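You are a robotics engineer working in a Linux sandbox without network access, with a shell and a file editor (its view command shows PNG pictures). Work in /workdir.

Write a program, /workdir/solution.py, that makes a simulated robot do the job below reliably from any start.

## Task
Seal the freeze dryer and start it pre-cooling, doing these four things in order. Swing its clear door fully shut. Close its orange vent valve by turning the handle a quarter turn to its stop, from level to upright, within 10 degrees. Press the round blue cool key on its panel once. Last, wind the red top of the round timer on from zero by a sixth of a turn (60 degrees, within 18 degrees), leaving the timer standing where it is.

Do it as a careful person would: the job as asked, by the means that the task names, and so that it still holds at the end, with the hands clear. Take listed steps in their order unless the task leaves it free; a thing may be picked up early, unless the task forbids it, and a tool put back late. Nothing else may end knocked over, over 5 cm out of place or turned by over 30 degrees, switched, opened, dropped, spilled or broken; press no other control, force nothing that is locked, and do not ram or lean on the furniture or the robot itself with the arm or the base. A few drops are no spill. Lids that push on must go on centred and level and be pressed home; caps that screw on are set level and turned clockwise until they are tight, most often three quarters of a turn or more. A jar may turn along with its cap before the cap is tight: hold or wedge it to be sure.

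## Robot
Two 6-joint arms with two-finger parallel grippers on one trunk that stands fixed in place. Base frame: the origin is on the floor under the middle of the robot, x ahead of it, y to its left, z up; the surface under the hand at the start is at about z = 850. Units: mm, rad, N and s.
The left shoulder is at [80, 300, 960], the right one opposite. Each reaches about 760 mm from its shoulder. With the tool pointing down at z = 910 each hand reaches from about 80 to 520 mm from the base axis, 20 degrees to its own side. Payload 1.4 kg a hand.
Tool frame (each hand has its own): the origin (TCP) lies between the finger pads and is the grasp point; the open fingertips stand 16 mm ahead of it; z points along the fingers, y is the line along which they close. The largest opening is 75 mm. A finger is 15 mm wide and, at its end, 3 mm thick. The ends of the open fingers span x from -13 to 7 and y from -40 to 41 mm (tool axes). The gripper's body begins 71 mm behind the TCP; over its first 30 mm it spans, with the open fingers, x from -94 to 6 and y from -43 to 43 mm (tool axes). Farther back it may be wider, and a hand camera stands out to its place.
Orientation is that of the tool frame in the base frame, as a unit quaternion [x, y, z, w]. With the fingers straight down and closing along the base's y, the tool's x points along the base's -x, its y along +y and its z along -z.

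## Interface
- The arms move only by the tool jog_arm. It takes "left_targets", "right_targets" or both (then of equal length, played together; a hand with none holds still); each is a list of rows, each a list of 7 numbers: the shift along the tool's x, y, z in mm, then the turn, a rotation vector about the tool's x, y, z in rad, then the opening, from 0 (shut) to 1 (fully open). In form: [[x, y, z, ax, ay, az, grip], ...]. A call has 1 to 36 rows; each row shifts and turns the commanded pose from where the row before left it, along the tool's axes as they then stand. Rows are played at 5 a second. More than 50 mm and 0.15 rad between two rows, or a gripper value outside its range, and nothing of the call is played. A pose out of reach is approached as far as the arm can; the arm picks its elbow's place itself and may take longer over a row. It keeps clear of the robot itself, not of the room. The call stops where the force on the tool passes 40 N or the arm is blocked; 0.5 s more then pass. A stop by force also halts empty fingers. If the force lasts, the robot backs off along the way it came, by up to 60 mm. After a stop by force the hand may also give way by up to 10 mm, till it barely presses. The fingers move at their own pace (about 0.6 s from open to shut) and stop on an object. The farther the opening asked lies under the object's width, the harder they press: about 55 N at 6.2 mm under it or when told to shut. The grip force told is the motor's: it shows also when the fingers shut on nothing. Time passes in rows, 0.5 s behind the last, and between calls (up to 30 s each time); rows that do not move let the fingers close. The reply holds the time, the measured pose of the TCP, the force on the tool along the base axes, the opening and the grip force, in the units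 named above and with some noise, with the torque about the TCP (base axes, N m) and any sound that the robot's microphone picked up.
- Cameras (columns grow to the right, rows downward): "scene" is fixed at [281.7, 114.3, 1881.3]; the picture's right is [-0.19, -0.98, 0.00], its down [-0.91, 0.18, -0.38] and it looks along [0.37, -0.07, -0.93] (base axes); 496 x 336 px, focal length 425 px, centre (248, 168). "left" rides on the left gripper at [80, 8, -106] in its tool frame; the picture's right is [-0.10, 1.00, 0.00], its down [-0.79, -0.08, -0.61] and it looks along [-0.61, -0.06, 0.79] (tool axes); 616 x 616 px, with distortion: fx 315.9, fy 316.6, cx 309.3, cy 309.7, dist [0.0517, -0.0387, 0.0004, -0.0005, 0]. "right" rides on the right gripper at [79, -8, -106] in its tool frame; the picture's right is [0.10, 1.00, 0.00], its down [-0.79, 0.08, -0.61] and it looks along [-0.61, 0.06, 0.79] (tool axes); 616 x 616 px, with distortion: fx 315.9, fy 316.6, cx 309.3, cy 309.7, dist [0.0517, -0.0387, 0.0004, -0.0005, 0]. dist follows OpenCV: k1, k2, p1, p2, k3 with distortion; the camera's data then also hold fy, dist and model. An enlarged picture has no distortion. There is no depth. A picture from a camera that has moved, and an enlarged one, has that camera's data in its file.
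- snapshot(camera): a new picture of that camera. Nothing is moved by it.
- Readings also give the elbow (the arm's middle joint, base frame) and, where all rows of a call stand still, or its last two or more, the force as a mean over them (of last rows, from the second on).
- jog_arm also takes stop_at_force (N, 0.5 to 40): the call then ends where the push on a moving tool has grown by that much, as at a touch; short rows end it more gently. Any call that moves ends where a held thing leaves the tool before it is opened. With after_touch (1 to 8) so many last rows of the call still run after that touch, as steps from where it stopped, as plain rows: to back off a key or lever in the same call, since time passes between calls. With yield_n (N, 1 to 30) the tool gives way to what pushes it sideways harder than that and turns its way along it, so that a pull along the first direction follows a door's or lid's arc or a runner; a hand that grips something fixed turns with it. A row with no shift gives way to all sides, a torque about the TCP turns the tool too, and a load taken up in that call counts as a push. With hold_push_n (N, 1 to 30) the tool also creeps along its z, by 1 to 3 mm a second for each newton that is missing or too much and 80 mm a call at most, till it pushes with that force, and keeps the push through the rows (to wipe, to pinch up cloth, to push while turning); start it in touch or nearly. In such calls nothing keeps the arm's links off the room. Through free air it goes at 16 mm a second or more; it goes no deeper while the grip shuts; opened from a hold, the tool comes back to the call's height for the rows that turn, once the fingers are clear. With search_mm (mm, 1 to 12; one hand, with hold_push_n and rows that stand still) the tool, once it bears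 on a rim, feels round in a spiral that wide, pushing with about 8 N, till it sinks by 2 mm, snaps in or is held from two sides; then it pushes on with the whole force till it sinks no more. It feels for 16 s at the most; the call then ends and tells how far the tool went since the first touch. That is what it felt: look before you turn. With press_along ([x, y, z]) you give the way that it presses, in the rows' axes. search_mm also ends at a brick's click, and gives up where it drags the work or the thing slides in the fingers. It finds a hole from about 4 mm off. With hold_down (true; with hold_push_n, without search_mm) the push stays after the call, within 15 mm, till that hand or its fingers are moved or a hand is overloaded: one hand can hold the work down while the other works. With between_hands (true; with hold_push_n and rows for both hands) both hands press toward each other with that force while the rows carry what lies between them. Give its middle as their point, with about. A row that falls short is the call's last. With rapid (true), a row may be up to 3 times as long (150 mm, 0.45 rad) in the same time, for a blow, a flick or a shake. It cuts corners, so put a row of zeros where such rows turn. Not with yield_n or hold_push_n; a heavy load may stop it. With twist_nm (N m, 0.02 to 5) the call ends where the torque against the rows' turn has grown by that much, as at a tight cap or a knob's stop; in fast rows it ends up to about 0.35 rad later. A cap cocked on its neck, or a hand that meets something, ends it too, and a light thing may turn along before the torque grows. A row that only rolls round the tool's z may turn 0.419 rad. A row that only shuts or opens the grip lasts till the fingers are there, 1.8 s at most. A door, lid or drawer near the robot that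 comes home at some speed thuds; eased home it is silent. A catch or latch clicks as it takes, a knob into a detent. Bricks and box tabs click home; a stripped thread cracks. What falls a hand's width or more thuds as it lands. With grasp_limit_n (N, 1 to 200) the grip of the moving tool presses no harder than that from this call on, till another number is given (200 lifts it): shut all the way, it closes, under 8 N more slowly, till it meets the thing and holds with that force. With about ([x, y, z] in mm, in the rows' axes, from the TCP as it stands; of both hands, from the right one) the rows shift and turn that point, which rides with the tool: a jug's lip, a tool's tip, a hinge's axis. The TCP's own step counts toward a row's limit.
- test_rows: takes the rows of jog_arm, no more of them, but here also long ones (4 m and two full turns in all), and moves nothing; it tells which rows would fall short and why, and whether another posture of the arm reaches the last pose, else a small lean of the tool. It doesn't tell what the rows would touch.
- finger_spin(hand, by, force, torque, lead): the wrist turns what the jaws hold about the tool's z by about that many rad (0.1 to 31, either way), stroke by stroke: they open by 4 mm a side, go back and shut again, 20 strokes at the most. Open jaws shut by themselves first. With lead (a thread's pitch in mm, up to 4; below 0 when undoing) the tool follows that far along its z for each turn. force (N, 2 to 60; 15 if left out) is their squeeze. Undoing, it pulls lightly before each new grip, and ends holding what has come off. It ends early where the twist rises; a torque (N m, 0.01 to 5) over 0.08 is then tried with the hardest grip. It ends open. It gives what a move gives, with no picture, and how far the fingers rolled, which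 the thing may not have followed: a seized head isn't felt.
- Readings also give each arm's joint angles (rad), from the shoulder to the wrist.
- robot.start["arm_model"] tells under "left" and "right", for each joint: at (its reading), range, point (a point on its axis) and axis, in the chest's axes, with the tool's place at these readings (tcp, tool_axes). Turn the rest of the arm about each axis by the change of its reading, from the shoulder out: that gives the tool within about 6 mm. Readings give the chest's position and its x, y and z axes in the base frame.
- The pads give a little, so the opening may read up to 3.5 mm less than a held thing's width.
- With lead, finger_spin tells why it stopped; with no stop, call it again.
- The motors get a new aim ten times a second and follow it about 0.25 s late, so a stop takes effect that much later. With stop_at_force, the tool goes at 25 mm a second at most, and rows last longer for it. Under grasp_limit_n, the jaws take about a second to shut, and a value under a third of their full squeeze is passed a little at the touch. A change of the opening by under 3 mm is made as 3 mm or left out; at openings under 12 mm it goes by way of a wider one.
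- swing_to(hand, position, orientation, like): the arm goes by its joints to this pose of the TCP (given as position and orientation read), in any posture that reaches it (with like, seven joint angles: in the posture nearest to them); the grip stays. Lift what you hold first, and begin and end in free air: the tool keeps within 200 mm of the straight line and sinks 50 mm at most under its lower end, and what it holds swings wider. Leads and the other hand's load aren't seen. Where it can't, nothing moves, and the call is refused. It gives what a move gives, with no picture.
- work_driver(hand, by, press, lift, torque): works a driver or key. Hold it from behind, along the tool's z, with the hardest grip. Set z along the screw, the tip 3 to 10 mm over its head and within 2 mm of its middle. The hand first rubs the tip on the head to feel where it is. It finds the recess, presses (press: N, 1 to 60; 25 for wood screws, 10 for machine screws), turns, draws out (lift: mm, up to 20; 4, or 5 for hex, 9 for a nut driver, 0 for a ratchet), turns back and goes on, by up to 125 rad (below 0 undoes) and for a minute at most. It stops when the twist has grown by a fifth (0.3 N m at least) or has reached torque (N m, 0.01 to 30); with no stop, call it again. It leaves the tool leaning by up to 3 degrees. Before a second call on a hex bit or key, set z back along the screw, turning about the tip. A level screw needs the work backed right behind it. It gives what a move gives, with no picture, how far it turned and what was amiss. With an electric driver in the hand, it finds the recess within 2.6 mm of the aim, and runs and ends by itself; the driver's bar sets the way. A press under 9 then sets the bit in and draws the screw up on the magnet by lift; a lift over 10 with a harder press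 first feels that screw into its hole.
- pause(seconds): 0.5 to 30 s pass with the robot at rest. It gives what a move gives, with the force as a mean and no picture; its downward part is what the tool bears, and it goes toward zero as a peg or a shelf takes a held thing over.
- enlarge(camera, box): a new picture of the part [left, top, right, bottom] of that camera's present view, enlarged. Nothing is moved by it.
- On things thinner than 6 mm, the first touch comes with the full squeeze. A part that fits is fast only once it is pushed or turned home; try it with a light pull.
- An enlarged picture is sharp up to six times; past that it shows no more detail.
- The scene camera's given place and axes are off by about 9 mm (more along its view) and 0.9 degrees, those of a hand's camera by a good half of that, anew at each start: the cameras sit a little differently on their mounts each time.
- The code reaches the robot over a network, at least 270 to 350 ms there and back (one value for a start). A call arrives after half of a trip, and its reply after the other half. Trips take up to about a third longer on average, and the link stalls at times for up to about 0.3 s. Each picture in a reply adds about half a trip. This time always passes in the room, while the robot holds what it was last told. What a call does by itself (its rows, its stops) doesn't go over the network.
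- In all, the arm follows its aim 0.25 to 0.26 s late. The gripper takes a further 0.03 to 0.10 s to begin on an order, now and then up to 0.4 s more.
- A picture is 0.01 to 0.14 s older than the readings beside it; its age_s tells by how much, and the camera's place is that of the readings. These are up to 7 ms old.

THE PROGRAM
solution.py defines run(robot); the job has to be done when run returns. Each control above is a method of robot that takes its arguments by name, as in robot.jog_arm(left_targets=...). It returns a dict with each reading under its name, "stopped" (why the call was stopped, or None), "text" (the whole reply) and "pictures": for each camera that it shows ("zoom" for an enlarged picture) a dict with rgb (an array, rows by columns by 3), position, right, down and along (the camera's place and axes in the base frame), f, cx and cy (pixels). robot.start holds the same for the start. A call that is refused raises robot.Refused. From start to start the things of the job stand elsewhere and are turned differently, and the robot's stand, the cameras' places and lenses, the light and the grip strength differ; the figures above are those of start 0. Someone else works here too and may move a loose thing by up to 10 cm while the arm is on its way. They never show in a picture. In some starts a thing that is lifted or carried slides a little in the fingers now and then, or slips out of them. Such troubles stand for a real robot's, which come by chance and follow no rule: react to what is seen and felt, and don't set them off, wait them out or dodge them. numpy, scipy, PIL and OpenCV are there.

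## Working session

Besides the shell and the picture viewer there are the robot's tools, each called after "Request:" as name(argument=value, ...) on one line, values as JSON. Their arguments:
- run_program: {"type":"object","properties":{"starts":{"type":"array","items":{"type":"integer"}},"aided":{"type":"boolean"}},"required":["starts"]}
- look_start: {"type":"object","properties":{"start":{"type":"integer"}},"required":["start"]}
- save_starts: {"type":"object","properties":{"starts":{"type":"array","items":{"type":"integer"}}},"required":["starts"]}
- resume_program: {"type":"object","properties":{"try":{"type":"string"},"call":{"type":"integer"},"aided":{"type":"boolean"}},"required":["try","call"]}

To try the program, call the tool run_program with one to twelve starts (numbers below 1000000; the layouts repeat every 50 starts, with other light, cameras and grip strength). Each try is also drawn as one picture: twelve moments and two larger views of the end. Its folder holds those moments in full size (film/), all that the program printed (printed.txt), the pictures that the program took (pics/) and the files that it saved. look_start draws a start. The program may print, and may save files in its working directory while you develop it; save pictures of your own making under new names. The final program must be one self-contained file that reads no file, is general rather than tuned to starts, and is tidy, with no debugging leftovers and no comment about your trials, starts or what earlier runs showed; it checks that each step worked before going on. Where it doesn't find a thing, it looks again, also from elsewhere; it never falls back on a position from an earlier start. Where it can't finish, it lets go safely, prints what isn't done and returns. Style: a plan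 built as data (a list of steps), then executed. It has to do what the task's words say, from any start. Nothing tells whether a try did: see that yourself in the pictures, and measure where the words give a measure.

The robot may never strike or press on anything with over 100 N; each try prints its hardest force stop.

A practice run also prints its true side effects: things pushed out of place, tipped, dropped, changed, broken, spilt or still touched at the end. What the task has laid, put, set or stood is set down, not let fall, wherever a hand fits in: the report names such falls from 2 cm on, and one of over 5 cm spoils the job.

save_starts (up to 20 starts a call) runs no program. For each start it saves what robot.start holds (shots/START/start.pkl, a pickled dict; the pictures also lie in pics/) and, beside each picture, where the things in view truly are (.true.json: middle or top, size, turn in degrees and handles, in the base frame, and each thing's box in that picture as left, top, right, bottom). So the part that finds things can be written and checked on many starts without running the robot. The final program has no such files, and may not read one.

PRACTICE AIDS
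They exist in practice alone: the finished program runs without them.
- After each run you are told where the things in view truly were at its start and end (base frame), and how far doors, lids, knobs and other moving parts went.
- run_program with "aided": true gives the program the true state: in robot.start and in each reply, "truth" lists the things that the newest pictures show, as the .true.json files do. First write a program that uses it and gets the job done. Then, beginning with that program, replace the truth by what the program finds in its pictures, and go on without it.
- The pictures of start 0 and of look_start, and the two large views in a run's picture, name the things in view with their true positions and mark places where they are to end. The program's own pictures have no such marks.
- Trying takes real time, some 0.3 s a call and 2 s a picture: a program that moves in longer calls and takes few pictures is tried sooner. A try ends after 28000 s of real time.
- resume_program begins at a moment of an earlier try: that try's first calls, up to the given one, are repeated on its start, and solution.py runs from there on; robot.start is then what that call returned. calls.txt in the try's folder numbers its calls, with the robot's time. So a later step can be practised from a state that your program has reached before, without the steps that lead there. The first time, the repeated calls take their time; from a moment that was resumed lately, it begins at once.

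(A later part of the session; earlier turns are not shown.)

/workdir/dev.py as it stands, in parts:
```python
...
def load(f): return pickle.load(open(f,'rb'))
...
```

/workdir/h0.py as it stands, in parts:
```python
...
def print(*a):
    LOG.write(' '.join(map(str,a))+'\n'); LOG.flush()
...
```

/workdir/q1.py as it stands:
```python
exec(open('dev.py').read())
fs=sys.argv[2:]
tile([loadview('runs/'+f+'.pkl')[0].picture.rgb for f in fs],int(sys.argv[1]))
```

```bash
cd /workdir && cat q9.py q8.py ba6.py; ls runs | tail -12; ls runs/018_*start0* 2>/dev/null | head -50
```

```text
exec(open('dev.py').read())
j=Job(Fake(0)); a=j.left; a.offsets=np.radians([-0.2,1.6,-1.7,4.5,0.1,1.7]); a.dryer=frame(position=(790.3,-32.3,1061.7)); j.room.door_angles=[0]
for c in load('runs/018_start0/calls.pkl'):
    if c['side']=='left' and (303<c['t']<308 or 343<c['t']<350 or 273<c['t']<278):
        P=a.pose_at(c['q']); B=hand_balls(c['gap']); W=place(P,B[:,:3]); d=j.room.distance(W,('cabinet',))-B[:,3]; i=np.argmin(d)
        print(c['t'],P[:3,3],'tip',place(P,(0,0,16)),'z',P[:3,2],'gap',c['gap'],'clear %.1f'%d[i],B[i],W[i],c['F'])
exec(open('dev.py').read())
j=Job(Fake(0)); k=j.right.kinematics
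print(k.points,k.axes,k.at,k.low,k.high,k.tool,k.wrist,sep='\n')
for side,off,sh in (('right',[0.1,0.1,-0.4,-6.2,1.2,-3.5],[31.8,-4.4,-0.6]),('left',[-0.1,1.3,-0.6,3.6,0,1.7],[-11.7,-0.8,-3.2]),('right',[0]*6,[0,0,0]),('left',[0]*6,[0,0,0])):
    k=getattr(j,side).kinematics; key=np.array([800,-32,1062])+sh+np.array([-7.4,0,0])
    for tip in ([0,0,16],[6.5,3,16],[6.5,40,16]):
        out=[]
        for bend in (0.24,0.35,0.42,0.5):
            def p(x): return place(k.forward(np.array([x[0],x[1],bend,x[2],x[3],x[4]])),tip)
            from scipy.optimize import minimize
            f=minimize(lambda x:-p(x)[0]+0.5*((p(x)[1:]-key[1:])**2).sum(),[0.4,1.3,-0.5,1.57,0.3],method='BFGS'); out.append(p(f.x)[0]-key[0])
        T=k.forward(np.array([f.x[0],f.x[1],bend,*f.x[2:]])); print(side,sh,tip,np.array(out).round(1),f.x,'z',T[:3,2],'x',T[:3,0])
exec(open('ba5.py').read().split("if __name__")[0])
data=[]
for run in sys.argv[1:]:
    j,out,D=views(run)
    for side,vs in out.items():
        if len(vs)>=3: data.append((run,side,getattr(j,side),D,np.array([v[1] for v in vs]),np.array([v[2][0] for v in vs]),np.array([v[2][1] for v in vs])))
def flex(a,Q):
    # gravity-like torques (unit masses)
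    out=[]
    for q in Q:
        L=a.kinematics.links(q); P=[place(l,p) for l,p in zip(L,a.kinematics.points)]; A=[l[:3,:3]@x for l,x in zip(L,a.kinematics.axes)]
        hand=place(L[5]@a.kinematics.tool,(-30,0,-110)); ms=[(1,(P[1]+P[2])/2,1.2),(2,(P[2]+P[3])/2,1.0),(3,P[4],0.5),(5,hand,0.9)]
        out.append([sum(A[k]@np.cross(p-P[k],-9.8*m*Z)/1000 for i,p,m in ms if i>=k) for k in range(6)])
    return np.array(out)
FL=[flex(d[2],d[4]) for d in data]
def gaps(x,g,d,fl):
    run,side,a,D,Q,C,W=d; C=C.copy(); C[:,:3,3]*=1+g[12]/100
    return pose_gap(frame(position=-D-x[6:9])@a.kinematics.forward(Q+np.radians(x[:6]+fl*g[:6]))@frame(exp_rot(np.radians(g[9:12])),g[6:9])@a.mount,C)
for name,pr in (('none',[1e-3]*13),('flex',[2]*6+[1e-3]*7),('mount',[1e-3]*6+[10]*6+[1e-3]),('scale',[1e-3]*12+[5]),('all',[2]*6+[10]*6+[5])):
    def res(z):
        g=z[:13]; return np.concatenate([g/pr]+[np.r_[np.einsum('nij,nj->ni',d[6],gaps(x,g,d,fl)).ravel(),x[:6]/[.5,1,1,5,5,5],x[6:]/[40,20,10]] for x,d,fl in zip(z[13:].reshape(-1,9),data,FL)])
    f=least_squares(res,np.zeros(13+9*len(data)))
    print(name,'cost %.1f'%f.cost,f.x[:13])
    if name in('none','all'):
        for x,d in zip(f.x[13:].reshape(-1,9),data):
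            k=d[2].kinematics; print('  ',d[0][4:],d[1],x.round(1),'start',((k.forward(k.at+np.radians(x[:6]+flex(d[2],[k.at])[0]*f.x[:6]))-k.tool)[:3,3]-x[6:9]).round(1))
016_start5
017_start5
018_start0
018_start1
018_start11
018_start12
018_start13
018_start2
018_start3
018_start4
019_start4
020_start4
calls.pkl
calls.txt
film
film.png
log.txt
obs.pkl
pics
printed.txt
solution.py
v01.pkl
v02.pkl
v03.pkl
v04.pkl
v05.pkl
v06.pkl
v07.pkl
v08.pkl
v09.pkl
v10.pkl
v11.pkl
v12.pkl
v13.pkl
v14.pkl
v15.pkl
v16.pkl
v17.pkl
v18.pkl
v19.pkl
```

```bash
cd /workdir && cat runs/018_start0/log.txt | sed -n 1,200p | cut -c1-220 | tail -60; python q9.py
```

```text
  159 look v10 r 140 0.90 moved [-1.8  0.5  2.2 -0.7 -0.3 -0.3] D [ 827.7  -26.4 1061.6] [ 1.  -0.1 -0.2 -6.2  1.3 -3.5]
  159 spot_timer [660.5  23.3 856.3] 
  170 settle r [ -69.9  -76.3 -125.2] F [-5.4 -0.9  0.5] gap 60.6 bend 0.97  err [ 0.3 -0.4  1.8  0.1 -0.8 -0.6]
  177 settle r [ -46.9  -69.1 -132.5] F [-11.8  -3.5   1.2] gap 60.6 bend 0.65  err [-0.2  0.4  0.1  0.3 -0.5  0.8]
  179 grip r [ -45.4  -67.2 -129.6] F [-10.4  -1.9   0.6] gap 43.8 bend 0.62 
  179 !! play Unfinished('the right arm was stopped: stopped in row 18 (right hand): the held thing left the tool; the commanded pose is now the measured one')
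  179 !! play Unfinished('the right arm was stopped: stopped in row 18 (right hand): the held thing left the tool; the commanded pose is now the measured one')
  179 !! follow Unfinished('the right arm was stopped: stopped in row 18 (right hand): the held thing left the tool; the commanded pose is now the measured one')
  179 !! follow Unfinished('the right arm was stopped: stopped in row 18 (right hand): the held thing left the tool; the commanded pose is now the measured one')
  192 back_off r [-114.3  -90.1 -114.1] F [ 9.6  2.5 -1.4] gap 61.0 bend 1.41 
  199 travel r [-170.3 -108.6  -21.1] F [-0.2 -0.8 -1.1] gap 75.0 bend 1.20  err [-0.3  1.4 -1.1 -2.6 -1.  -2. ]
  199 look v11 r 219 0.93 moved [ 0.9 -1.3 -2.   0.3 -0.6 -0.1] D [ 827.8  -25.6 1062.3] [ 0.9  0.  -0.5 -6.1  1.2 -3.5]
  199 valve_angle 81.0 
  199 spot_timer [661.1  23.1 854.8] 
  199 spot_timer [660.7  23.2 855.8] 
  206 travel r [-232.4   12.6  -47.2] F [-5.8 -4.  -2.5] gap 75.0 bend 0.82  err [-0.2  1.5 -3.4 -1.1  0.6 -0.2]
  206 spot_timer [-142.1   56.  -209.5] 
  206 valve_stroke (13.7 (15 13 0) 96.0) 
  214 travel r [-114.4  -89.  -114.5] F [-0.  -0.6  1.8] gap 75.0 bend 1.41  err [-1.4 -2.1  1.2 -2.8 -1.  -1. ]
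  214 look v13 r 133 0.88 moved [-0.6  1.2  2.  -0.5 -0.4 -0.7] D [ 826.5  -26.1 1061.7] [ 0.9 -0.4  0.2 -6.4  1.2 -3.5]
  214 spot_timer [661.3  23.1 854.4] 
  225 settle r [ -66.1  -75.4 -126.8] F [-2.3 -0.6  0.6] gap 61.0 bend 1.01  err [-0.2 -1.2  0.2 -1.3 -0.1 -0.4]
  230 settle r [ -44.2  -68.8 -132.9] F [-4.6 -1.9  1.6] gap 61.0 bend 0.72  err [-1.8 -0.9 -0.3 -1.1  0.6  0.2]
  233 grip r [ -43.1  -68.4 -129.3] F [-4.5 -1.3  1.4] gap 45.0 bend 0.71 
  236 follow r [ -43.5  -68.  -129.5] F [-7.6 -2.   3.5] gap 45.4 bend 0.75 
  244 back_off r [-114.1  -86.2 -117.4] F [ 5.4  0.8 -1.7] gap 61.4 bend 1.43 
  251 travel r [-170.8 -110.4  -19.4] F [ 3.9  1.3 -1. ] gap 75.0 bend 1.20  err [-0.8 -0.4  0.6 -2.5 -0.8 -2.5]
  251 look v14 r 207 0.89 moved [ 0.7 -0.6 -2.1  0.3 -0.5 -0.2] D [ 826.8  -25.7 1062.1] [ 0.9 -0.2 -0.  -6.3  1.2 -3.5]
  251 valve_angle 90.0 
  251 == close the vent valve True (0.0 -0.0 -0.0 0.0 (657.0 19.0) -146.0)
  251 key_touch (left [-22.3   6.7  -2.8]) 
  261 travel r [-453.5 -277.5   26.3] F [ 2.2 -1.   2.5] gap 75.0 bend 2.25  err [-2.8  6.1  6.3 -2.2 -1.9 -1.5]
  273 travel l [-87.7  43.6 -12.5] F [-6.   4.1  1.7] gap 75.0 bend 1.29  err [ 1.6  5.7  3.3 -0.1 -0.7  3. ]
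  273 look v15 l 157 0.76 moved [ 0.7  3.   6.4 -1.  -1.5  0.6] D [ 788.1  -33.6 1062.5] [-0.4  1.3 -0.7  3.3 -0.4  1.9]
  273 !! play Unfinished('the left arm was stopped: stopped in row 8 (left hand): the force on the tool passed its limit at 46 N (the readings are from after the stop); the commanded pose is now the measured one')
  273 !! play Unfinished('the left arm was stopped: stopped in row 8 (left hand): the force on the tool passed its limit at 46 N (the readings are from after the stop); the commanded pose is now the measured one')
  273 !! follow Unfinished('the left arm was stopped: stopped in row 8 (left hand): the force on the tool passed its limit at 46 N (the readings are from after the stop); the commanded pose is now the measured one')
  273 !! follow Unfinished('the left arm was stopped: stopped in row 8 (left hand): the force on the tool passed its limit at 46 N (the readings are from after the stop); the commanded pose is now the measured one')
  273 !! settle Unfinished('the left arm was stopped: stopped in row 8 (left hand): the force on the tool passed its limit at 46 N (the readings are from after the stop); the commanded pose is now the measured one')
  273 key_touch (left [-22.8   5.4  -2.8]) 
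  286 travel l [-93.1  28.2 -19. ] F [-6.2  2.8  0.2] gap 74.7 bend 1.29  err [-0.9 -2.5 -3.2  0.6 -1.9 -0.9]
  286 look v16 l 177 0.81 moved [-1.4 -1.8  2.3  1.   1.2 -1.7] D [ 789.5  -31.8 1061.7] [-0.3  1.5 -1.3  4.  -0.1  1.8]
  296 settle l [-55.4  16.   -8. ] F [-8.1  3.2 -0.4] gap 0.0 bend 0.91  err [-0.2 -1.2  0.9 -1.1 -2.2 -0.4]
  296 look v17 l 135 0.79 moved [-0.6  1.   1.1  1.1  0.4 -1.6] D [ 790.3  -32.3 1061.7] [-0.2  1.6 -1.7  4.5  0.1  1.7]
  304 settle l [-36.1  10.5  -3.3] F [-0.7  0.1  0.9] gap 0.0 bend 0.55  err [-0.3  0.4  1.9 -0.8 -2.4 -0.4]
  304 !! play Unfinished('the left arm was stopped: stopped in row 1 (left hand): the force on the tool passed its limit at 40 N (the readings are from after the stop); the commanded pose is now the measured one')
  304 !! play Unfinished('the left arm was stopped: stopped in row 1 (left hand): the force on the tool passed its limit at 40 N (the readings are from after the stop); the commanded pose is now the measured one')
  320 back_off l [-100.2   34.5  -44.8] F [ 6.2 -2.7 -0.7] gap 0.0 bend 1.38 
  320 key_touch (left [-22.3   6.7  -2.8]) 
  323 travel l [-90.7  35.1 -20. ] F [-5.2  0.3 -1.1] gap 75.0 bend 1.29  err [-1.5 -2.8 -4.2  2.9  6.6 -2.2]
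  323 look v18 l 178 0.82 moved [-1.1 -1.5 -0.6  0.2  0.9 -0.5] D [ 790.7  -31.5 1061.5] [-0.2  1.7 -1.7  4.4  0.   1.7]
  336 settle l [-54.   22.   -8.1] F [ 3.7 -1.7  1.4] gap 0.0 bend 0.91  err [-0.5  0.8  0.7  0.3  2.1  0.6]
  336 look v19 l 119 0.69 moved [-0.3  0.4  0.5  0.3 -0.1  1.9] D [ 790.2  -32.2 1061.6] [-0.2  1.6 -1.6  4.3 -0.1  1.7]
  344 settle l [-36.2  12.9  -2.9] F [-12.9   6.2  -0.8] gap 0.0 bend 0.56  err [-1.4  0.4  2.3  2.   3.9 -0.3]
  344 !! play Unfinished('the left arm was stopped: stopped in row 1 (left hand): the force on the tool passed its limit at 40 N (the readings are from after the stop); the commanded pose is now the measured one')
  344 !! play Unfinished('the left arm was stopped: stopped in row 1 (left hand): the force on the tool passed its limit at 40 N (the readings are from after the stop); the commanded pose is now the measured one')
  360 back_off l [-97.8  41.5 -40.9] F [ 5.5 -2.2 -1. ] gap 0.0 bend 1.37 
  360 == press the cool key False (-0.0 -0.0 -0.0 0.0 (659.0 18.0) -146.0)
  374 travel l [-414.7  354.2   23. ] F [1.4 0.4 1.7] gap 74.9 bend 2.31  err [-4.1  2.8  3.  -2.8 -3.9  0.4]
  375 travel r [-449.3 -279.8   19.5] F [-1.1  2.6  0.4] gap 75.0 bend 2.25  err [ 1.4  3.9 -0.5 -2.3  1.7 -1.8]
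273.2 [-88.08  44.87  -4.03] tip [-73.73  38.39  -1.18] z [ 0.9  -0.4   0.18] gap 75.0 clear -4.9 [ 6.5 37.5 16.   0. ] [-57.25  72.11  -7.5 ] [-6.02  4.07  1.7 ]
277.1 [-77.37  69.27  -4.01] tip [-62.54  64.03  -1.1 ] z [ 0.93 -0.33  0.18] gap 11.5 clear -5.1 [ 6.5   8.75 16.    0.  ] [-58.51  71.86  -7.52] [-4.25  5.66  1.2 ]
303.9 [-35.98  10.62  -3.58] tip [-21.19   5.28  -0.61] z [ 0.92 -0.33  0.19] gap 0.0 clear 14.1 [  6.5  24.  -48.    0. ] [-71.06  48.79 -18.88] [-0.7  0.1  0.9]
305.1 [-35.61  10.49  -4.99] tip [-20.8    5.16  -2.11] z [ 0.93 -0.33  0.18] gap 0.0 clear 14.1 [  6.5  24.  -48.    0. ] [-70.83  48.64 -20.02] [-11.68   5.24  -0.3 ]
306.2 [-33.95  10.01  -2.15] tip [-19.16   4.7    0.86] z [ 0.92 -0.33  0.19] gap 0.0 clear 13.8 [  6.5  24.  -48.    0. ] [-69.04  48.11 -17.61] [-13.48   6.55  -0.3 ]
307.3 [-32.05   9.97  -6.12] tip [-17.24   4.65  -3.2 ] z [ 0.93 -0.33  0.18] gap 0.0 clear 13.3 [  6.5  24.  -48.    0. ] [-67.23  48.12 -21.27] [-28.15  14.21   3.3 ]
344.5 [-36.4   12.86  -2.83] tip [-22.07   6.16  -0.41] z [ 0.9  -0.42  0.15] gap 0.0 clear 8.0 [  6.5  24.  -48.    0. ] [-68.35  54.28 -16.48] [-12.91   6.19  -0.8 ]
345.6 [-34.39  13.46  -5.18] tip [-20.05   6.78  -2.82] z [ 0.9  -0.42  0.15] gap 0.0 clear 6.6 [  6.5  24.  -48.    0. ] [-66.43  54.85 -18.69] [-0.8 -0.2 -0.3]
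346.8 [-33.45  13.05   4.57] tip [-19.16   6.4    7.3 ] z [ 0.89 -0.42  0.17] gap 0.0 clear 6.8 [  6.5  24.  -48.    0. ] [-65.21  54.3   -9.99] [-11.8    5.19  -0.2 ]
347.8 [-33.04  11.53  -0.88] tip [-18.71   4.85   1.61] z [ 0.9  -0.42  0.16] gap 0.0 clear 8.0 [-23.  24. -48.   0.] [-69.13  54.82  14.38] [-17.51   7.88  -1.3 ]
```

View /workdir/runs/018_start0/film.png

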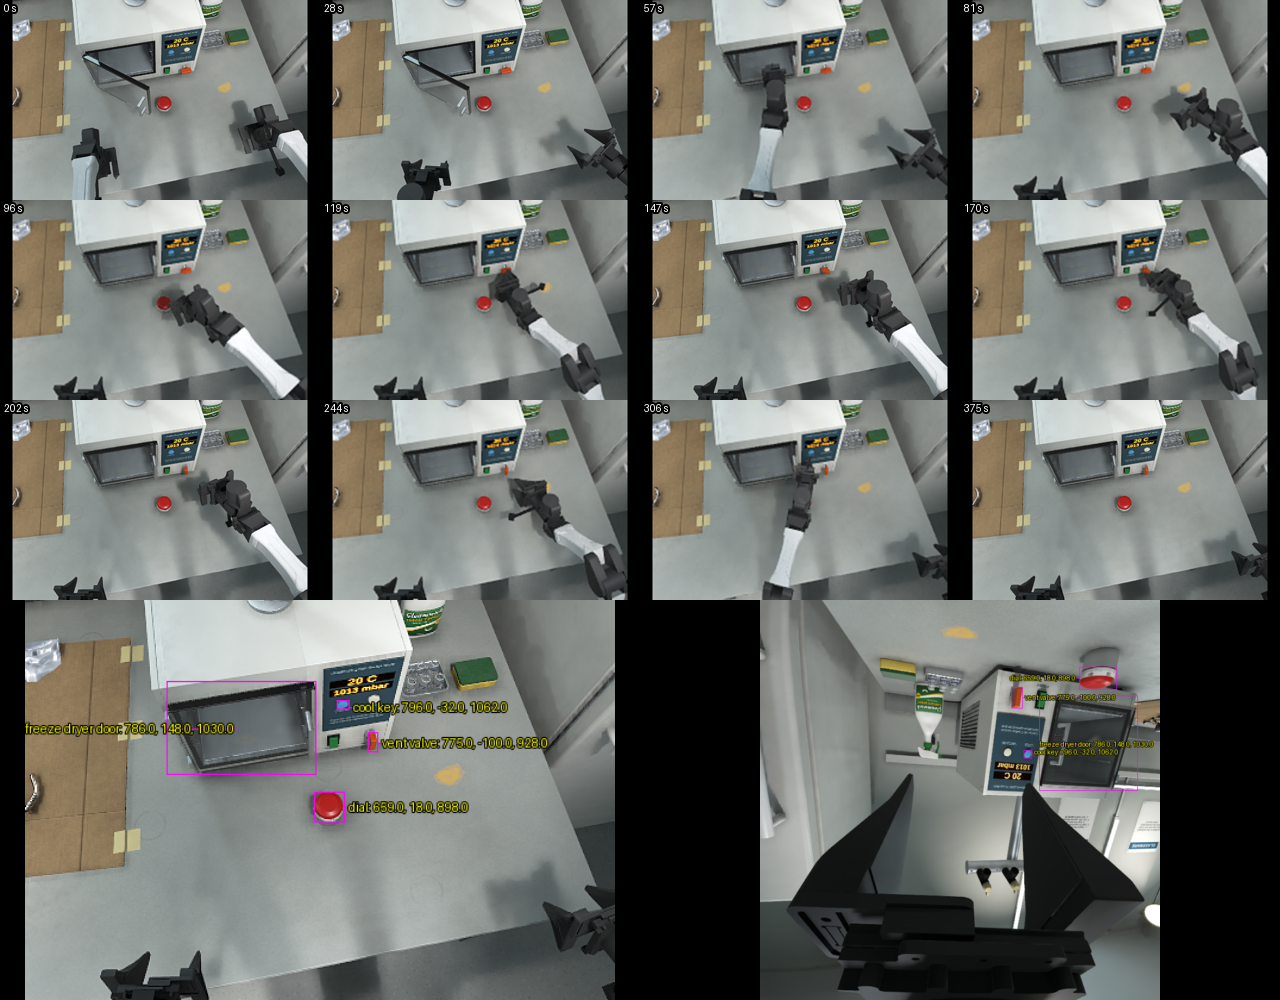

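```bash
cd /workdir && cat q4.py; python q4.py 018_start0 296 322; grep -n "" runs/018_start0/calls.txt | sed -n 1,3p; grep -nE " 30[0-9]\.| 29[0-9]\." runs/018_start0/calls.txt | cut -c1-200
```

```text
exec(open('dev.py').read())
run,t0,t1=sys.argv[1],float(sys.argv[2]),float(sys.argv[3])
for c in load(f'runs/{run}/calls.pkl'):
    if t0<=c['t']<=t1:
        print('%5.1f'%c['t'],c['side'][0],c['kind'][0],len(c['aims']),'q',c['q'].round(3),'q-aim',((c['q']-c['aims'][-1])*1000).round(0),'q-goal',((c['q']-c['goal'])*1000).round(0) if 'goal' in c else '','F',c['F'].round(0),c['text'][:100])
303.9 l f 24 q [ 0.46  1.21  0.55 -0.46  1.68 -0.05] q-aim [  6. -18.  30. -38.  -9.  -2.] q-goal [ -1.  -8.  20. -26.  -3.  -1.] F [-1.  0.  1.] stops so far: 1, the hardest at 46 N
305.1 l p 1 q [ 0.46  1.22  0.54 -0.45  1.68 -0.05] q-aim [  6. -34.  63. -49.  -7.  -3.] q-goal  F [-12.   5.  -0.] stops so far: 1, the hardest at 46 N
306.2 l p 1 q [ 0.46  1.25  0.48 -0.43  1.68 -0.05] q-aim [  6. -33.  60. -56.  -7.  -2.] q-goal  F [-13.   7.  -0.] stops so far: 1, the hardest at 46 N
307.3 l p 1 q [ 0.46  1.28  0.43 -0.4   1.68 -0.05] q-aim [  5. -43.  91. -71.  -8.  -3.] q-goal  F [-28.  14.   3.] stops so far: 1, the hardest at 46 N
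314.1 l p 23 q [ 0.47  1.06  0.92 -0.65  1.68 -0.05] q-aim [ -2.  -3. -12.  29.  -4.   2.] q-goal  F [ 8. -4.  0.] stops so far: 2, the hardest at 46 N
319.6 l f 23 q [ 0.48  0.85  1.38 -0.86  1.69 -0.05] q-aim [-6.  1. -8. 41. -5.  3.] q-goal [-2. -9. -4. 29. -2.  3.] F [ 6. -3. -1.] stops so far: 2, the hardest at 46 N
321.6 l p 1 q [ 0.48  0.85  1.38 -0.87  1.69 -0.05] q-aim [-7.  0. -8. 39. -6.  3.] q-goal  F [ 6. -3. -1.] stops so far: 2, the hardest at 46 N
1:1 2.2 s jog_arm
2:2 8.6 s jog_arm
3:3 10.4 s pause
106:106 290.2 s jog_arm
107:107 295.9 s jog_arm
108:108 297.7 s pause
109:109 298.1 s snapshot
110:110 303.9 s jog_arm
111:111 305.1 s jog_arm
112:112 306.2 s jog_arm
113:113 307.3 s jog_arm
114:114 308.4 s jog_arm
```

```bash
cd /workdir && cut -c1-200 runs/019_start4/printed.txt | head -60; echo; cut -c1-200 runs/020_start4/printed.txt | head -70; diff <(cat src/[a-y]_*.py) runs/020_start4/solution.py | tail -40
```

```text
plain [-2.6  2.   1.  -1.  -2.3 -1.4] [ -5.  -14.2  -2.2 -11.9  -6.9  -3.8]
['time: 11.6'] [-2.  -8.2 -8.2 -5.1 -3.3 -8. ]
swung [-1.   1.8 -2.   0.8 -0.8 -1. ] [ -3.1 -13.    0.  -13.9  -6.2  -4.8]
['time: 16.9'] [6.2 8.  9.  6.5 4.9 2.9]
Traceback (most recent call last):
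  File "solution.py", line 902, in run
    a.aim=p; probe('swung')
             ~~~~~^^^^^^^^^
  File "solution.py", line 894, in probe
    a.play(a.kinematics.forward(np.array([q0+s*0.03*k for k in (1,2,2,1,0,0)])))
    ~~~~~~^^^^^^^^^^^^^^^^^^^^^^^^^^^^^^^^^^^^^^^^^^^^^^^^^^^^^^^^^^^^^^^^^^^^^^
  File "solution.py", line 793, in play
    self.reply = self.robot.jog_arm(**{self.side + "_targets": rows}, **options)
                 ~~~~~~~~~~~~~~~~~~^^^^^^^^^^^^^^^^^^^^^^^^^^^^^^^^^^^^^^^^^^^^^
Refused: row 1 steps farther than a row can; nothing moved

0.8 q [ 1.03  0.8  -0.65] ik 0.800 reach 741.5 F [-7.8  1.3 -2.4] []
jog 0.70 q [ 1.07  0.71 -0.61] ik 0.712 reach 747.3 F [-15.7   3.4  -2.1] []
jog 0.60 q [ 1.12  0.61 -0.56] ik 0.606 reach 752.9 F [-15.7   3.1  -1.5] []
jog 0.55 q [ 1.14  0.56 -0.53] ik 0.560 reach 754.9 F [-4.9  0.5 -0.4] []
jog 0.50 q [ 1.17  0.5  -0.5 ] ik 0.505 reach 757.0 F [-6.2  2.2  0.1] []
jog 0.46 q [ 1.18  0.48 -0.49] ik 0.484 reach 757.7 F [-1.1  0.9  0.2] []
jog 0.42 q [ 1.21  0.42 -0.46] ik 0.423 reach 759.4 F [ 2.2 -0.7  0.6] []
jog 0.38 q [ 1.24  0.36 -0.43] ik 0.361 reach 760.6 F [ 5.3 -0.6  1.9] []
jog 0.34 q [ 1.26  0.32 -0.4 ] ik 0.334 reach 761.1 F [ 2.1 -0.3  0.6] []
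jog 0.30 q [ 1.26  0.32 -0.4 ] ik 0.328 reach 761.2 F [3.5 1.  1.5] []
jog 0.26 q [ 1.26  0.32 -0.4 ] ik 0.333 reach 761.1 F [ 2.2 -1.1  0.8] []
swing 0.70 q [ 1.09  0.7  -0.62] ik 0.705 reach 747.4 F [12.1 -2.8  0.5] []
swing 0.50 q [ 1.21  0.48 -0.48] ik 0.478 reach 758.2 F [ 1.9  0.1 -0.2] []
swing 0.42 q [ 1.24  0.42 -0.44] ik 0.410 reach 760.0 F [-2.8  0.9 -0.6] []
swing 0.36 q [ 1.27  0.35 -0.42] ik 0.354 reach 760.8 F [ 6.6 -1.2 -0.1] []
swing 0.30 q [ 1.28  0.34 -0.41] ik 0.314 reach 761.3 F [ 3.2 -0.5 -1.4] []
swing 0.25 q [ 1.28  0.33 -0.41] ik 0.342 reach 760.9 F [-2.2  0.9 -0.7] []
swing 0.70 q [ 1.08  0.71 -0.62] ik 0.707 reach 747.2 F [ 0.6  0.5 -0.2] []
run 20 q [ 1.26  0.34 -0.42] ik 0.350 reach 760.8 F [ 5.8 -1.4  0.1] []
run 4 q [ 1.27  0.31 -0.4 ] ik 0.310 reach 761.3 F [ 2.6 -0.5  0.3] []
run 2 q [ 1.26  0.36 -0.42] ik 0.359 reach 760.8 F [ 1.8 -0.4  1.1] []
<             if step.check(job):
<                 return True
<         except (Unfinished, job.robot.Refused) as trouble:
<             print(f"{step.name}: {trouble}")
<     return False
< 
< 
---
> np.set_printoptions(precision=2, suppress=True, linewidth=200)
1259,1266c889,909
<     job = Job(robot)
<     for index, step in enumerate(PLAN):
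<         if not carry_out(job, step):
<             print("Not done:", ", ".join(step.name for step in PLAN[index:]))
<             break
<     else:
<         print(f"All done; the timer is wound by {job.wound:.0f} degrees.")
<     job.stand_clear()
---
>     a=Arm(robot,'right',Room()); k=a.kinematics
>     def Q(b): return np.array([-0.2,1.31-(b-0.24)*0.49,b,-0.37-(b-0.24)*0.51,1.81,1.5])
>     def show(tag,goal=None):
>         r=a.reply; q=np.array(r['right_joint angles'])[Kinematics.JOINTS]
>         print(tag,'q',q[1:4].round(3),'ik %.3f'%a.joints[2],'reach %.1f'%np.linalg.norm(a.read_pose()[:3,3]-k.points[1]),'F',np.array(r['right_ft_force']),[l[:150] for l in r['text'].split('\n') if not l.startswith(('left','right','chest','time'))])
>     def swing(q):
>         p=k.forward(q)
>         try: a.reply=robot.swing_to(hand='right',position=list(map(float,p[:3,3])),orientation=list(map(float,Rotation.from_matrix(p[:3,:3]).as_quat())),like=list(map(float,np.insert(q,2,0)))); a.aim=p
>         except robot.Refused as e: print('refused',e)
>     a.follow(np.array([a.joints+[0,-0.3,0,0,0,0],Q(0.8)])); show('0.8')
>     for b in (0.7,0.6,0.55,0.5,0.46,0.42,0.38,0.34,0.3,0.26):
>         try: a.play(k.forward(np.array([(Q(b)+k.solve(a.aim))/2 if np.isfinite(k.solve(a.aim)).all() else Q(b),Q(b)])))
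>         except Unfinished: pass
>         show('jog %.2f'%b)
>     for b in (0.7,0.5,0.42,0.36,0.3,0.25,0.7):
>         swing(Q(b)); show('swing %.2f'%b)
>     for n,b in ((20,0.3),(4,0.3),(2,0.3)):
>         swing(Q(0.7))
>         try: a.play(k.forward(np.array([Q(x) for x in 0.24+np.sqrt(np.linspace(0.46**2,(b-0.24)**2,n+1)[1:])])))
>         except Unfinished: pass
>         show('run %d'%n)
```

```bash
cd /workdir && for s in 11 12 13; do echo == $s; grep -nE "key_touch|click|display|cool key|look v" runs/018_start$s/log.txt | cut -c1-200 | awk '/key_touch/{f=1} f' | head -12; done
```

```text
== 11
35:  147 key_touch (right [-22.9  -4.   -4.1]) 
37:  155 look v09 r 149 0.85 moved [ 3.5 -4.8  1.9 -2.   0.3  0.2] D [ 788.8  -25.9 1062.9] [ 0.1  0.9 -1.2  4.3 -0.2 -1.4]
39:  164 look v10 r 112 0.72 moved [ 1.2 -0.4  0.1  0.2 -0.3  1.6] D [ 788.1  -26.6 1063.3] [ 0.1  0.8 -1.   4.3 -0.1 -1.4]
41:  182 click r [-22.5  -2.6  -4.4] F [-9.7 -4.2 -0.8] gap 0.0 bend 0.76 (heard: click)
44:  196 look v11 r 230 0.93 moved [-1.6  2.8 -2.   0.5 -0.4 -0.5] D [ 788.6  -27.3 1063.3] [ 0.1  0.8 -0.9  4.1 -0.2 -1.4]
45:  196 display_width 0.83 
46:  196 == press the cool key True (0.0 -0.0 -0.0 0.2 (691.0 10.0) 130.0)
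== 12
34:  144 key_touch (right [-22.9  -4.   -4.1]) 
36:  152 look v08 r 138 0.76 moved [ 2.5 -3.  -0.7 -1.6 -0.8  0.7] D [ 805.6  -30.7 1062.8] [-0.1  1.1 -1.8  1.4 -0.2  0.4]
38:  162 look v09 r 103 0.71 moved [ 1.8  1.1 -2.1 -0.2 -1.5  3.2] D [ 805.1  -32.1 1063.3] [-0.1  1.  -1.7  1.3 -0.   0.5]
40:  175 click r [-27.9  -5.2  -5.2] F [-1.2 -1.2  0.7] gap 0.0 bend 0.64 (heard: click)
43:  189 look v10 r 204 0.89 moved [-1.8  2.1 -2.3 -0.  -1.4 -0.5] D [ 805.6  -32.1 1063.6] [-0.1  1.  -1.7  1.3 -0.   0.5]
44:  189 display_width 0.43 
46:  193 look v11 r 205 0.92 moved [-0.9  1.2 -1.6  0.4 -1.5 -0.1] D [ 805.8  -32.2 1063.8] [-0.1  1.  -1.7  1.4 -0.1  0.5]
47:  193 display_width 0.44 
49:  197 look v12 r 203 0.91 moved [-0.5  0.8 -1.6  0.3 -1.4  0. ] D [ 805.8  -32.2 1064. ] [-0.1  1.  -1.7  1.4 -0.1  0.5]
50:  197 display_width 0.43 
51:  197 == press the cool key False (-0.0 -0.0 -0.0 0.0 (542.0 -46.0) 58.0)
== 13
74:  265 key_touch (right [-22.9  -4.   -4.1]) 
76:  274 look v16 r 140 0.78 moved [ 0.5 -3.4  0.4 -0.6  1.6  2.6] D [ 808.5  -32.2 1061.9] [-0.5  0.5 -0.9  0.3 -0.8  0.8]
78:  283 look v17 r 114 0.74 moved [ 1.4  1.  -3.2 -0.1 -1.3  2.1] D [ 808.   -33.  1062.6] [-0.4  0.4 -0.8  0.2 -0.6  0.9]
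80:  297 click r [-27.2  -5.3  -5.2] F [-16.7  -6.8   1.5] gap 0.0 bend 0.56 (heard: click)
83:  315 look v18 r 199 0.88 moved [-0.9  2.  -2.2  0.2 -1.  -0.2] D [ 807.9  -33.2 1062.6] [-0.5  0.3 -0.6  0.  -0.8  0.8]
84:  315 display_width 0.46 
86:  319 look v19 r 196 0.88 moved [-1.1  1.4 -1.5  0.5 -1.1 -0.3] D [ 808.1  -33.2 1062.9] [-0.5  0.3 -0.7  0.1 -0.8  0.8]
87:  319 display_width 0.46 
89:  323 look v20 r 203 0.91 moved [-0.2  0.2 -1.5  0.4 -1.1 -0.3] D [ 808.2  -33.  1063. ] [-0.5  0.3 -0.7  0.1 -0.8  0.8]
90:  323 display_width 0.45 
91:  323 == press the cool key False (-0.0 -0.0 -0.0 0.9 (641.0 -152.0) 41.0)
```

```bash
cd /workdir && python q4.py 018_start0 268 297; python q4.py 018_start0 322 350;  python q4.py 018_start13 280 300
```

```text
273.2 l f 25 q [ 0.42  0.82  1.29 -0.8   1.56 -0.03] q-aim [ -9. -20.   8.  13.   2. -10.] q-goal [-6. -7.  3.  1.  9. -2.] F [-6.  4.  2.] 
277.1 l p 1 q [ 0.4   0.83  1.29 -0.81  1.62 -0.04] q-aim [-33. -16.   5.   7.  62. -15.] q-goal  F [-4.  6.  1.] 
281.3 l p 1 q [ 0.4   0.83  1.27 -0.77  1.64 -0.04] q-aim [-0. -1.  1. -4.  1.  0.] q-goal  F [-4.  1.  1.] stops so far: 1, the hardest at 46 N
286.4 l f 21 q [ 0.48  0.86  1.29 -0.83  1.69 -0.06] q-aim [  8.  -7.  12. -29.   3.  -9.] q-goal [  4.   9.   6. -23.  -2.  -7.] F [-6.  3.  0.] stops so far: 1, the hardest at 46 N
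290.2 l p 1 q [ 0.48  0.86  1.28 -0.81  1.68 -0.05] q-aim [  5.  -6.   6. -16.  -6.  -1.] q-goal  F [-6.  3.  0.] stops so far: 1, the hardest at 46 N
295.9 l f 24 q [ 0.47  1.04  0.91 -0.64  1.68 -0.05] q-aim [  7.  -9.  10. -27.  -5.  -1.] q-goal [  2.   4.   1. -18.  -0.   0.] F [-8.  3. -0.] stops so far: 1, the hardest at 46 N
323.2 l f 4 q [ 0.44  0.84  1.29 -0.77  1.56 -0.03] q-aim [ 8. -4.  5. 36. -4. -4.] q-goal [ 2. -6. -8. 50. -8.  2.] F [-5.  0. -1.] stops so far: 2, the hardest at 46 N
327.7 l p 1 q [ 0.43  0.84  1.28 -0.77  1.56 -0.03] q-aim [ 3. -5.  0. 38. -2. -2.] q-goal  F [-1.  1. -1.] stops so far: 2, the hardest at 46 N
333.3 l f 24 q [ 0.43  1.02  0.91 -0.59  1.57 -0.03] q-aim [ -1. -28.   1.  24.  -1.  -0.] q-goal [ -3. -14.  -8.  39.   2.   0.] F [-8.  3. -2.] stops so far: 2, the hardest at 46 N
334.9 l f 4 q [ 0.43  1.02  0.91 -0.61  1.57 -0.03] q-aim [ -2. -25. -10.  36.   0.   1.] q-goal [-0. -9. -6. 21.  1.  1.] F [ 2. -0.  3.] stops so far: 2, the hardest at 46 N
336.4 l f 3 q [ 0.43  1.03  0.91 -0.61  1.57 -0.03] q-aim [ -2. -24.  -6.  36.   4.   4.] q-goal [-0. -7.  1. 17.  3.  3.] F [ 4. -2.  1.] stops so far: 2, the hardest at 46 N
344.5 l f 23 q [ 0.43  1.19  0.56 -0.41  1.56 -0.03] q-aim [ -3. -29.   1.  27.  -0.   2.] q-goal [  0. -13.  -5.  40.  -2.  -1.] F [-13.   6.  -1.] stops so far: 2, the hardest at 46 N
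345.6 l p 1 q [ 0.43  1.21  0.52 -0.39  1.56 -0.03] q-aim [ -5. -27.   5.  25.  -1.   1.] q-goal  F [-1. -0. -0.] stops so far: 2, the hardest at 46 N
346.8 l p 1 q [ 0.43  1.24  0.46 -0.38  1.56 -0.03] q-aim [ -5. -27.  -9.  16.  -0.   1.] q-goal  F [-12.   5.  -0.] stops so far: 2, the hardest at 46 N
347.8 l p 1 q [ 0.43  1.25  0.43 -0.35  1.56 -0.03] q-aim [ -3. -37.  17.  15.   1.   2.] q-goal  F [-18.   8.  -1.] stops so far: 2, the hardest at 46 N
283.1 r f 23 q [ 0.39  1.05  1.   -0.74  1.71 -0.05] q-aim [  4. -15.   8.  -7.  12.  -1.] q-goal [ 3. -1. -2.  2.  8. -3.] F [-7. -3.  1.] 
290.3 r f 18 q [ 0.39  1.18  0.72 -0.6   1.7  -0.05] q-aim [ 3. -8. -5. -1.  8. -2.] q-goal [ -0.   7. -15.   7.   0.   0.] F [-8. -3. -0.] 
291.5 r p 1 q [ 0.39  1.2   0.7  -0.59  1.71 -0.05] q-aim [ 4. -8. -0. -6.  9. -2.] q-goal  F [-10.  -4.   0.] 
292.6 r p 1 q [ 0.39  1.2   0.69 -0.58  1.71 -0.05] q-aim [  5. -12.   6.  -9.  10.  -2.] q-goal  F [-9. -4. -0.] 
293.7 r p 1 q [ 0.39  1.22  0.65 -0.56  1.71 -0.05] q-aim [ 5. -7. -4. -3. 11. -4.] q-goal  F [-16.  -6.  -0.] 
294.8 r p 1 q [ 0.39  1.24  0.62 -0.54  1.7  -0.05] q-aim [ 4. -7. -6. -2.  9. -2.] q-goal  F [-9. -4.  0.] 
295.9 r p 1 q [ 0.39  1.25  0.59 -0.53  1.71 -0.05] q-aim [ 5. -9. -1. -6. 12. -3.] q-goal  F [-9. -3.  0.] 
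297.0 r p 1 q [ 0.38  1.26  0.56 -0.51  1.7  -0.05] q-aim [  3. -10.  -1.  -4.   9.  -2.] q-goal  F [-17.  -7.   2.] heard: click
```

```bash
cd /workdir && python q1.py 2 018_start0/v17 018_start0/v19 && ls runs/018_start0/film
```

```text
00_0s.png
01_28s.png
02_57s.png
03_81s.png
04_96s.png
05_119s.png
06_147s.png
07_170s.png
08_202s.png
09_244s.png
10_306s.png
11_375s.png
```

View /workdir/v/a.png

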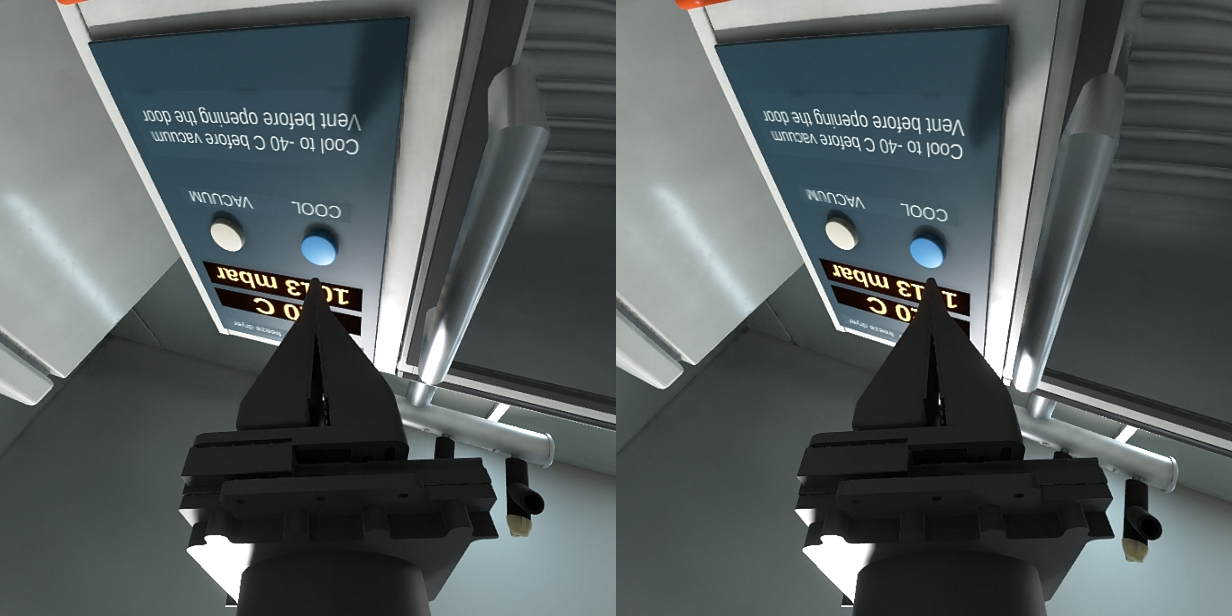

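```bash
cd /workdir && python - <<'E'
import pickle
for s in (1,2,3,4,11,12,13):
    C=pickle.load(open(f'runs/018_start{s}/calls.pkl','rb'))
    print(s,[(c['t'],c['side'][0],len(c['aims']),c['text'][:60]) for c in C if 'heard' in c['text']])
E
python q4.py 018_start12 168 184; ls runs/018_start12 | grep -v '^v'; cat runs/018_start12/printed.txt
```

```text
1 [(63.3, 'l', 7, 'heard: click'), (182.0, 'r', 1, 'heard: click')]
2 [(41.0, 'l', 27, 'heard: click'), (202.9, 'r', 1, 'heard: click')]
3 [(49.3, 'l', 6, 'heard: click'), (171.2, 'r', 1, 'heard: click')]
4 [(50.4, 'l', 6, 'heard: click'), (173.2, 'r', 1, 'heard: click')]
11 [(52.9, 'l', 9, 'heard: click'), (181.6, 'r', 1, 'heard: click')]
12 [(43.6, 'l', 27, 'heard: click'), (174.7, 'r', 1, 'heard: click')]
13 [(44.6, 'l', 27, 'heard: click'), (297.0, 'r', 1, 'heard: click')]
168.4 r f 18 q [ 0.38  1.15  0.78 -0.63  1.69 -0.04] q-aim [ 6. -9. -3.  2.  6. -6.] q-goal [ 1.  3. -8.  7.  2.  3.] F [-8. -2.  0.] 
169.5 r p 1 q [ 0.38  1.16  0.77 -0.63  1.69 -0.04] q-aim [  6. -11.   4.  -3.   6.  -6.] q-goal  F [-17.  -7.   0.] 
170.6 r p 1 q [ 0.38  1.17  0.75 -0.61  1.69 -0.04] q-aim [  5. -13.   5.  -2.   6.  -5.] q-goal  F [-9. -4.  0.] 
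171.6 r p 1 q [ 0.38  1.18  0.71 -0.6   1.69 -0.04] q-aim [ 6. -6. -7.  3.  6. -6.] q-goal  F [-10.  -4.   1.] 
172.6 r p 1 q [ 0.38  1.19  0.7  -0.59  1.69 -0.04] q-aim [  6. -11.   5.  -3.   8.  -7.] q-goal  F [-17.  -6.   0.] 
173.7 r p 1 q [ 0.38  1.2   0.67 -0.57  1.69 -0.04] q-aim [ 6. -9. -2.  0.  8. -7.] q-goal  F [-16.  -6.   0.] 
174.7 r p 1 q [ 0.38  1.22  0.64 -0.56  1.69 -0.04] q-aim [  6. -10.  -2.   1.   9.  -6.] q-goal  F [-1. -1.  1.] heard: click
182.3 r f 34 q [ 0.39  0.86  1.42 -0.97  1.7  -0.04] q-aim [ -4.  22. -13.  14. -13.   3.] q-goal [ -3.   3.   1.   5. -11.   7.] F [ 6.  2. -1.] 
calls.pkl
calls.txt
film
film.png
log.txt
obs.pkl
pics
printed.txt
solution.py
Not done: press the cool key, wind the timer
```

```bash
cd /workdir && grep -E " 16[89]\.| 17[0-5]\." runs/018_start12/calls.txt; grep -E " 29[0-8]\." runs/018_start13/calls.txt; grep -E " 1(7[0-9]|8[0-2])\." runs/018_start11/calls.txt
cat > solution.py <<'E'
import numpy as np, cv2
def run(robot):
    k=0
    for d in np.arange(6,16,0.25):
        r=robot.jog_arm(right_targets=[[0,0,d*0.5,0,0,0,0],[0,0,d*0.35,0,0,0,0],[0,0,d*0.15,0,0,0,0],[0,0,-d*0.5,0,0,0,0],[0,0,-d*0.5,0,0,0,0]])
        h=[l for l in r['text'].split('\n') if not l.startswith(('left','right','chest','time'))]
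        print(d,r['time'],r['right_position'],h)
        if h: break
    robot.jog_arm(right_targets=[[0,0,-10,0,0,0,0]]*8)
    robot.pause(seconds=3)
    z=robot.enlarge(camera='scene',box=[230,30,350,130])
E
```

```text
55 168.4 s jog_arm
56 169.5 s jog_arm
57 170.6 s jog_arm
58 171.6 s jog_arm
59 172.6 s jog_arm
60 173.7 s jog_arm
61 174.7 s jog_arm
103 290.3 s jog_arm
104 291.5 s jog_arm
105 292.6 s jog_arm
106 293.7 s jog_arm
107 294.8 s jog_arm
108 295.9 s jog_arm
109 297.0 s jog_arm
59 170.6 s jog_arm
60 171.7 s jog_arm
61 172.8 s jog_arm
62 173.9 s jog_arm
63 175.0 s jog_arm
64 176.1 s jog_arm
65 177.2 s jog_arm
66 178.2 s jog_arm
67 179.3 s jog_arm
68 180.5 s jog_arm
69 181.6 s jog_arm
```

Request:
resume_program(try="018_start12", call=55)

```text
start 12: the program ran to its end; ended at 210 s after 22 calls; force stops 0; side effects: none; picture: runs/021_start12/film.png
truly, at the start (base frame, mm): freeze dryer door middle [700.0, 179.0, 1030.0], turned to 40.0 degrees (shut 0.0, open 115.0); vent valve middle [775.0, -100.0, 928.0], turned to 90.0 degrees (shut 0.0, open 90.0); cool key middle [796.0, -32.0, 1062.0], slid to -0.0 (shut 0.0, open 2.0); dial middle [542.0, -46.0, 898.0], turned to 0.0 degrees (shut 0.0, open 355.0); kitchen timer middle [542.0, -46.0, 867.0], turned 58.0 degrees; left cupboard door middle [429.0, 264.0, 460.0], turned to 0.0 degrees (shut 0.0, open 108.0); right cupboard door middle [429.0, -164.0, 460.0], turned to 0.0 degrees (shut 0.0, open 108.0)
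truly, at the end (base frame, mm): freeze dryer door middle [786.0, 148.0, 1030.0], turned to -0.0 degrees (shut 0.0, open 115.0); vent valve middle [775.0, -100.0, 928.0], turned to -0.0 degrees (shut 0.0, open 90.0); cool key middle [796.0, -32.0, 1062.0], slid to -0.0 (shut 0.0, open 2.0); dial middle [542.0, -46.0, 898.0], turned to 0.0 degrees (shut 0.0, open 355.0); vacuum key middle [796.0, -94.0, 1062.0], slid to -0.0 (shut 0.0, open 2.0); freeze dryer power switch middle [793.0, -20.0, 920.0], turned to -11.0 degrees (shut 11.0, open -11.0); kitchen timer middle [542.0, -46.0, 867.0], turned 58.0 degrees; empty glass vial middle [930.0, -236.0, 874.0], turned -90.0 degrees; empty glass vial middle [930.0, -270.0, 874.0], turned -90.0 degrees; empty glass vial middle [970.0, -236.0, 874.0], turned -90.0 degrees; empty vial tray middle [950.0, -270.0, 861.0], turned -90.0 degrees; empty glass vial middle [930.0, -304.0, 874.0], turned -90.0 degrees; empty glass vial middle [970.0, -270.0, 874.0], turned -90.0 degrees; empty glass vial middle [970.0, -304.0, 874.0], turned -90.0 degrees; sponge middle [940.0, -400.0, 866.0]
truly, parts that move: freeze dryer door turns from 0 (shut) to 115 (open) degrees: 40 at the start, 0 to 40 on the way, -0 at the end; vent valve turns from 0 (shut) to 90 (open) degrees: 90 at the start, -0 to 90 on the way, -0 at the end; cool key slides from 0 (shut) to 2 (open) mm: -0 at the start, -0 to -0 on the way, -0 at the end; dial turns from 0 (shut) to 355 (open) degrees: 0 at the start, 0 to 0 on the way, 0 at the end; left cupboard door turns from 0 (shut) to 108 (open) degrees: 0 at the start, 0 to 0 on the way, 0 at the end; right cupboard door turns from 0 (shut) to 108 (open) degrees: 0 at the start, 0 to 0 on the way, 0 at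 the end; vacuum key slides from 0 (shut) to 2 (open) mm: -0 at the start, -0 to -0 on the way, -0 at the end; freeze dryer power switch turns from 11 (shut) to -11 (open) degrees: -11 at the start, -11 to -11 on the way, -11 at the end
6.0 170.2 [770.5, -37.8, 1032.4] []
6.25 172.1 [770.2, -38.1, 1037.9] []
6.5 173.9 [770.8, -37.9, 1037.1] []
6.75 175.7 [770.7, -38.2, 1037.5] []
7.0 177.6 [770.8, -38.5, 1031.4] []
7.25 179.4 [770.9, -38.5, 1031.6] []
7.5 181.2 [771.0, -38.3, 1029.1] []
7.75 183.1 [771.1, -38.6, 1029.2] []
8.0 184.9 [770.7, -39.0, 1026.8] []
8.25 186.8 [770.9, -38.9, 1029.4] []
8.5 188.6 [770.4, -39.2, 1029.8] []
8.75 190.4 [771.4, -38.5, 1026.5] []
9.0 192.3 [771.2, -39.4, 1030.4] []
9.25 194.1 [771.5, -38.8, 1027.2] []
9.5 195.9 [771.3, -38.8, 1026.1] []
9.75 197.8 [771.2, -38.5, 1026.5] []
10.0 199.6 [771.2, -38.6, 1024.9] []
10.25 201.4 [770.5, -39.0, 1030.8] []
10.5 203.3 [770.7, -38.9, 1030.2] ['heard: click']
```

```bash
cd /workdir && ls runs/021_start12/pics | tail -3; python - <<'E'
import cv2,glob
f=sorted(glob.glob('runs/021_start12/pics/*zoom*.png'))[-1]
cv2.imwrite('v/a.png',cv2.resize(cv2.imread(f),(300,250)))
E
```

```text
101_zoom.json
101_zoom.png
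```

View /workdir/v/a.png

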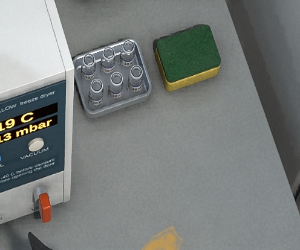

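```bash
cd /workdir && cat > solution.py <<'E'
import numpy as np, cv2
def run(robot):
    def row(d): return [0,0,d,0,0,0,0]
    def show(t,r): print(t,r['time'],r['right_position'],r['right_ft_force'],[l for l in r['text'].split('\n') if not l.startswith(('left','right','chest','time'))])
    def disp():
        robot.pause(seconds=1.5); robot.enlarge(camera='scene',box=[205,35,265,85])
    r=robot.jog_arm(right_targets=[row(-0.5)]*6); show('back',r)
    for v,f in ((0.8,14),(0.8,20),(1.2,14),(0.5,14)):
        p0=np.array(r['right_position'])
        rows=[row(v*.25),row(v*.5),row(v*.75)]+[row(v)]*min(27,int(19/v))
        r=robot.jog_arm(right_targets=rows+[row(-1),row(-2),row(-3),row(-3),row(-3),row(-2)],stop_at_force=f,after_touch=6); show((v,f),r)
        disp()
E
```

```text
(no output)
```

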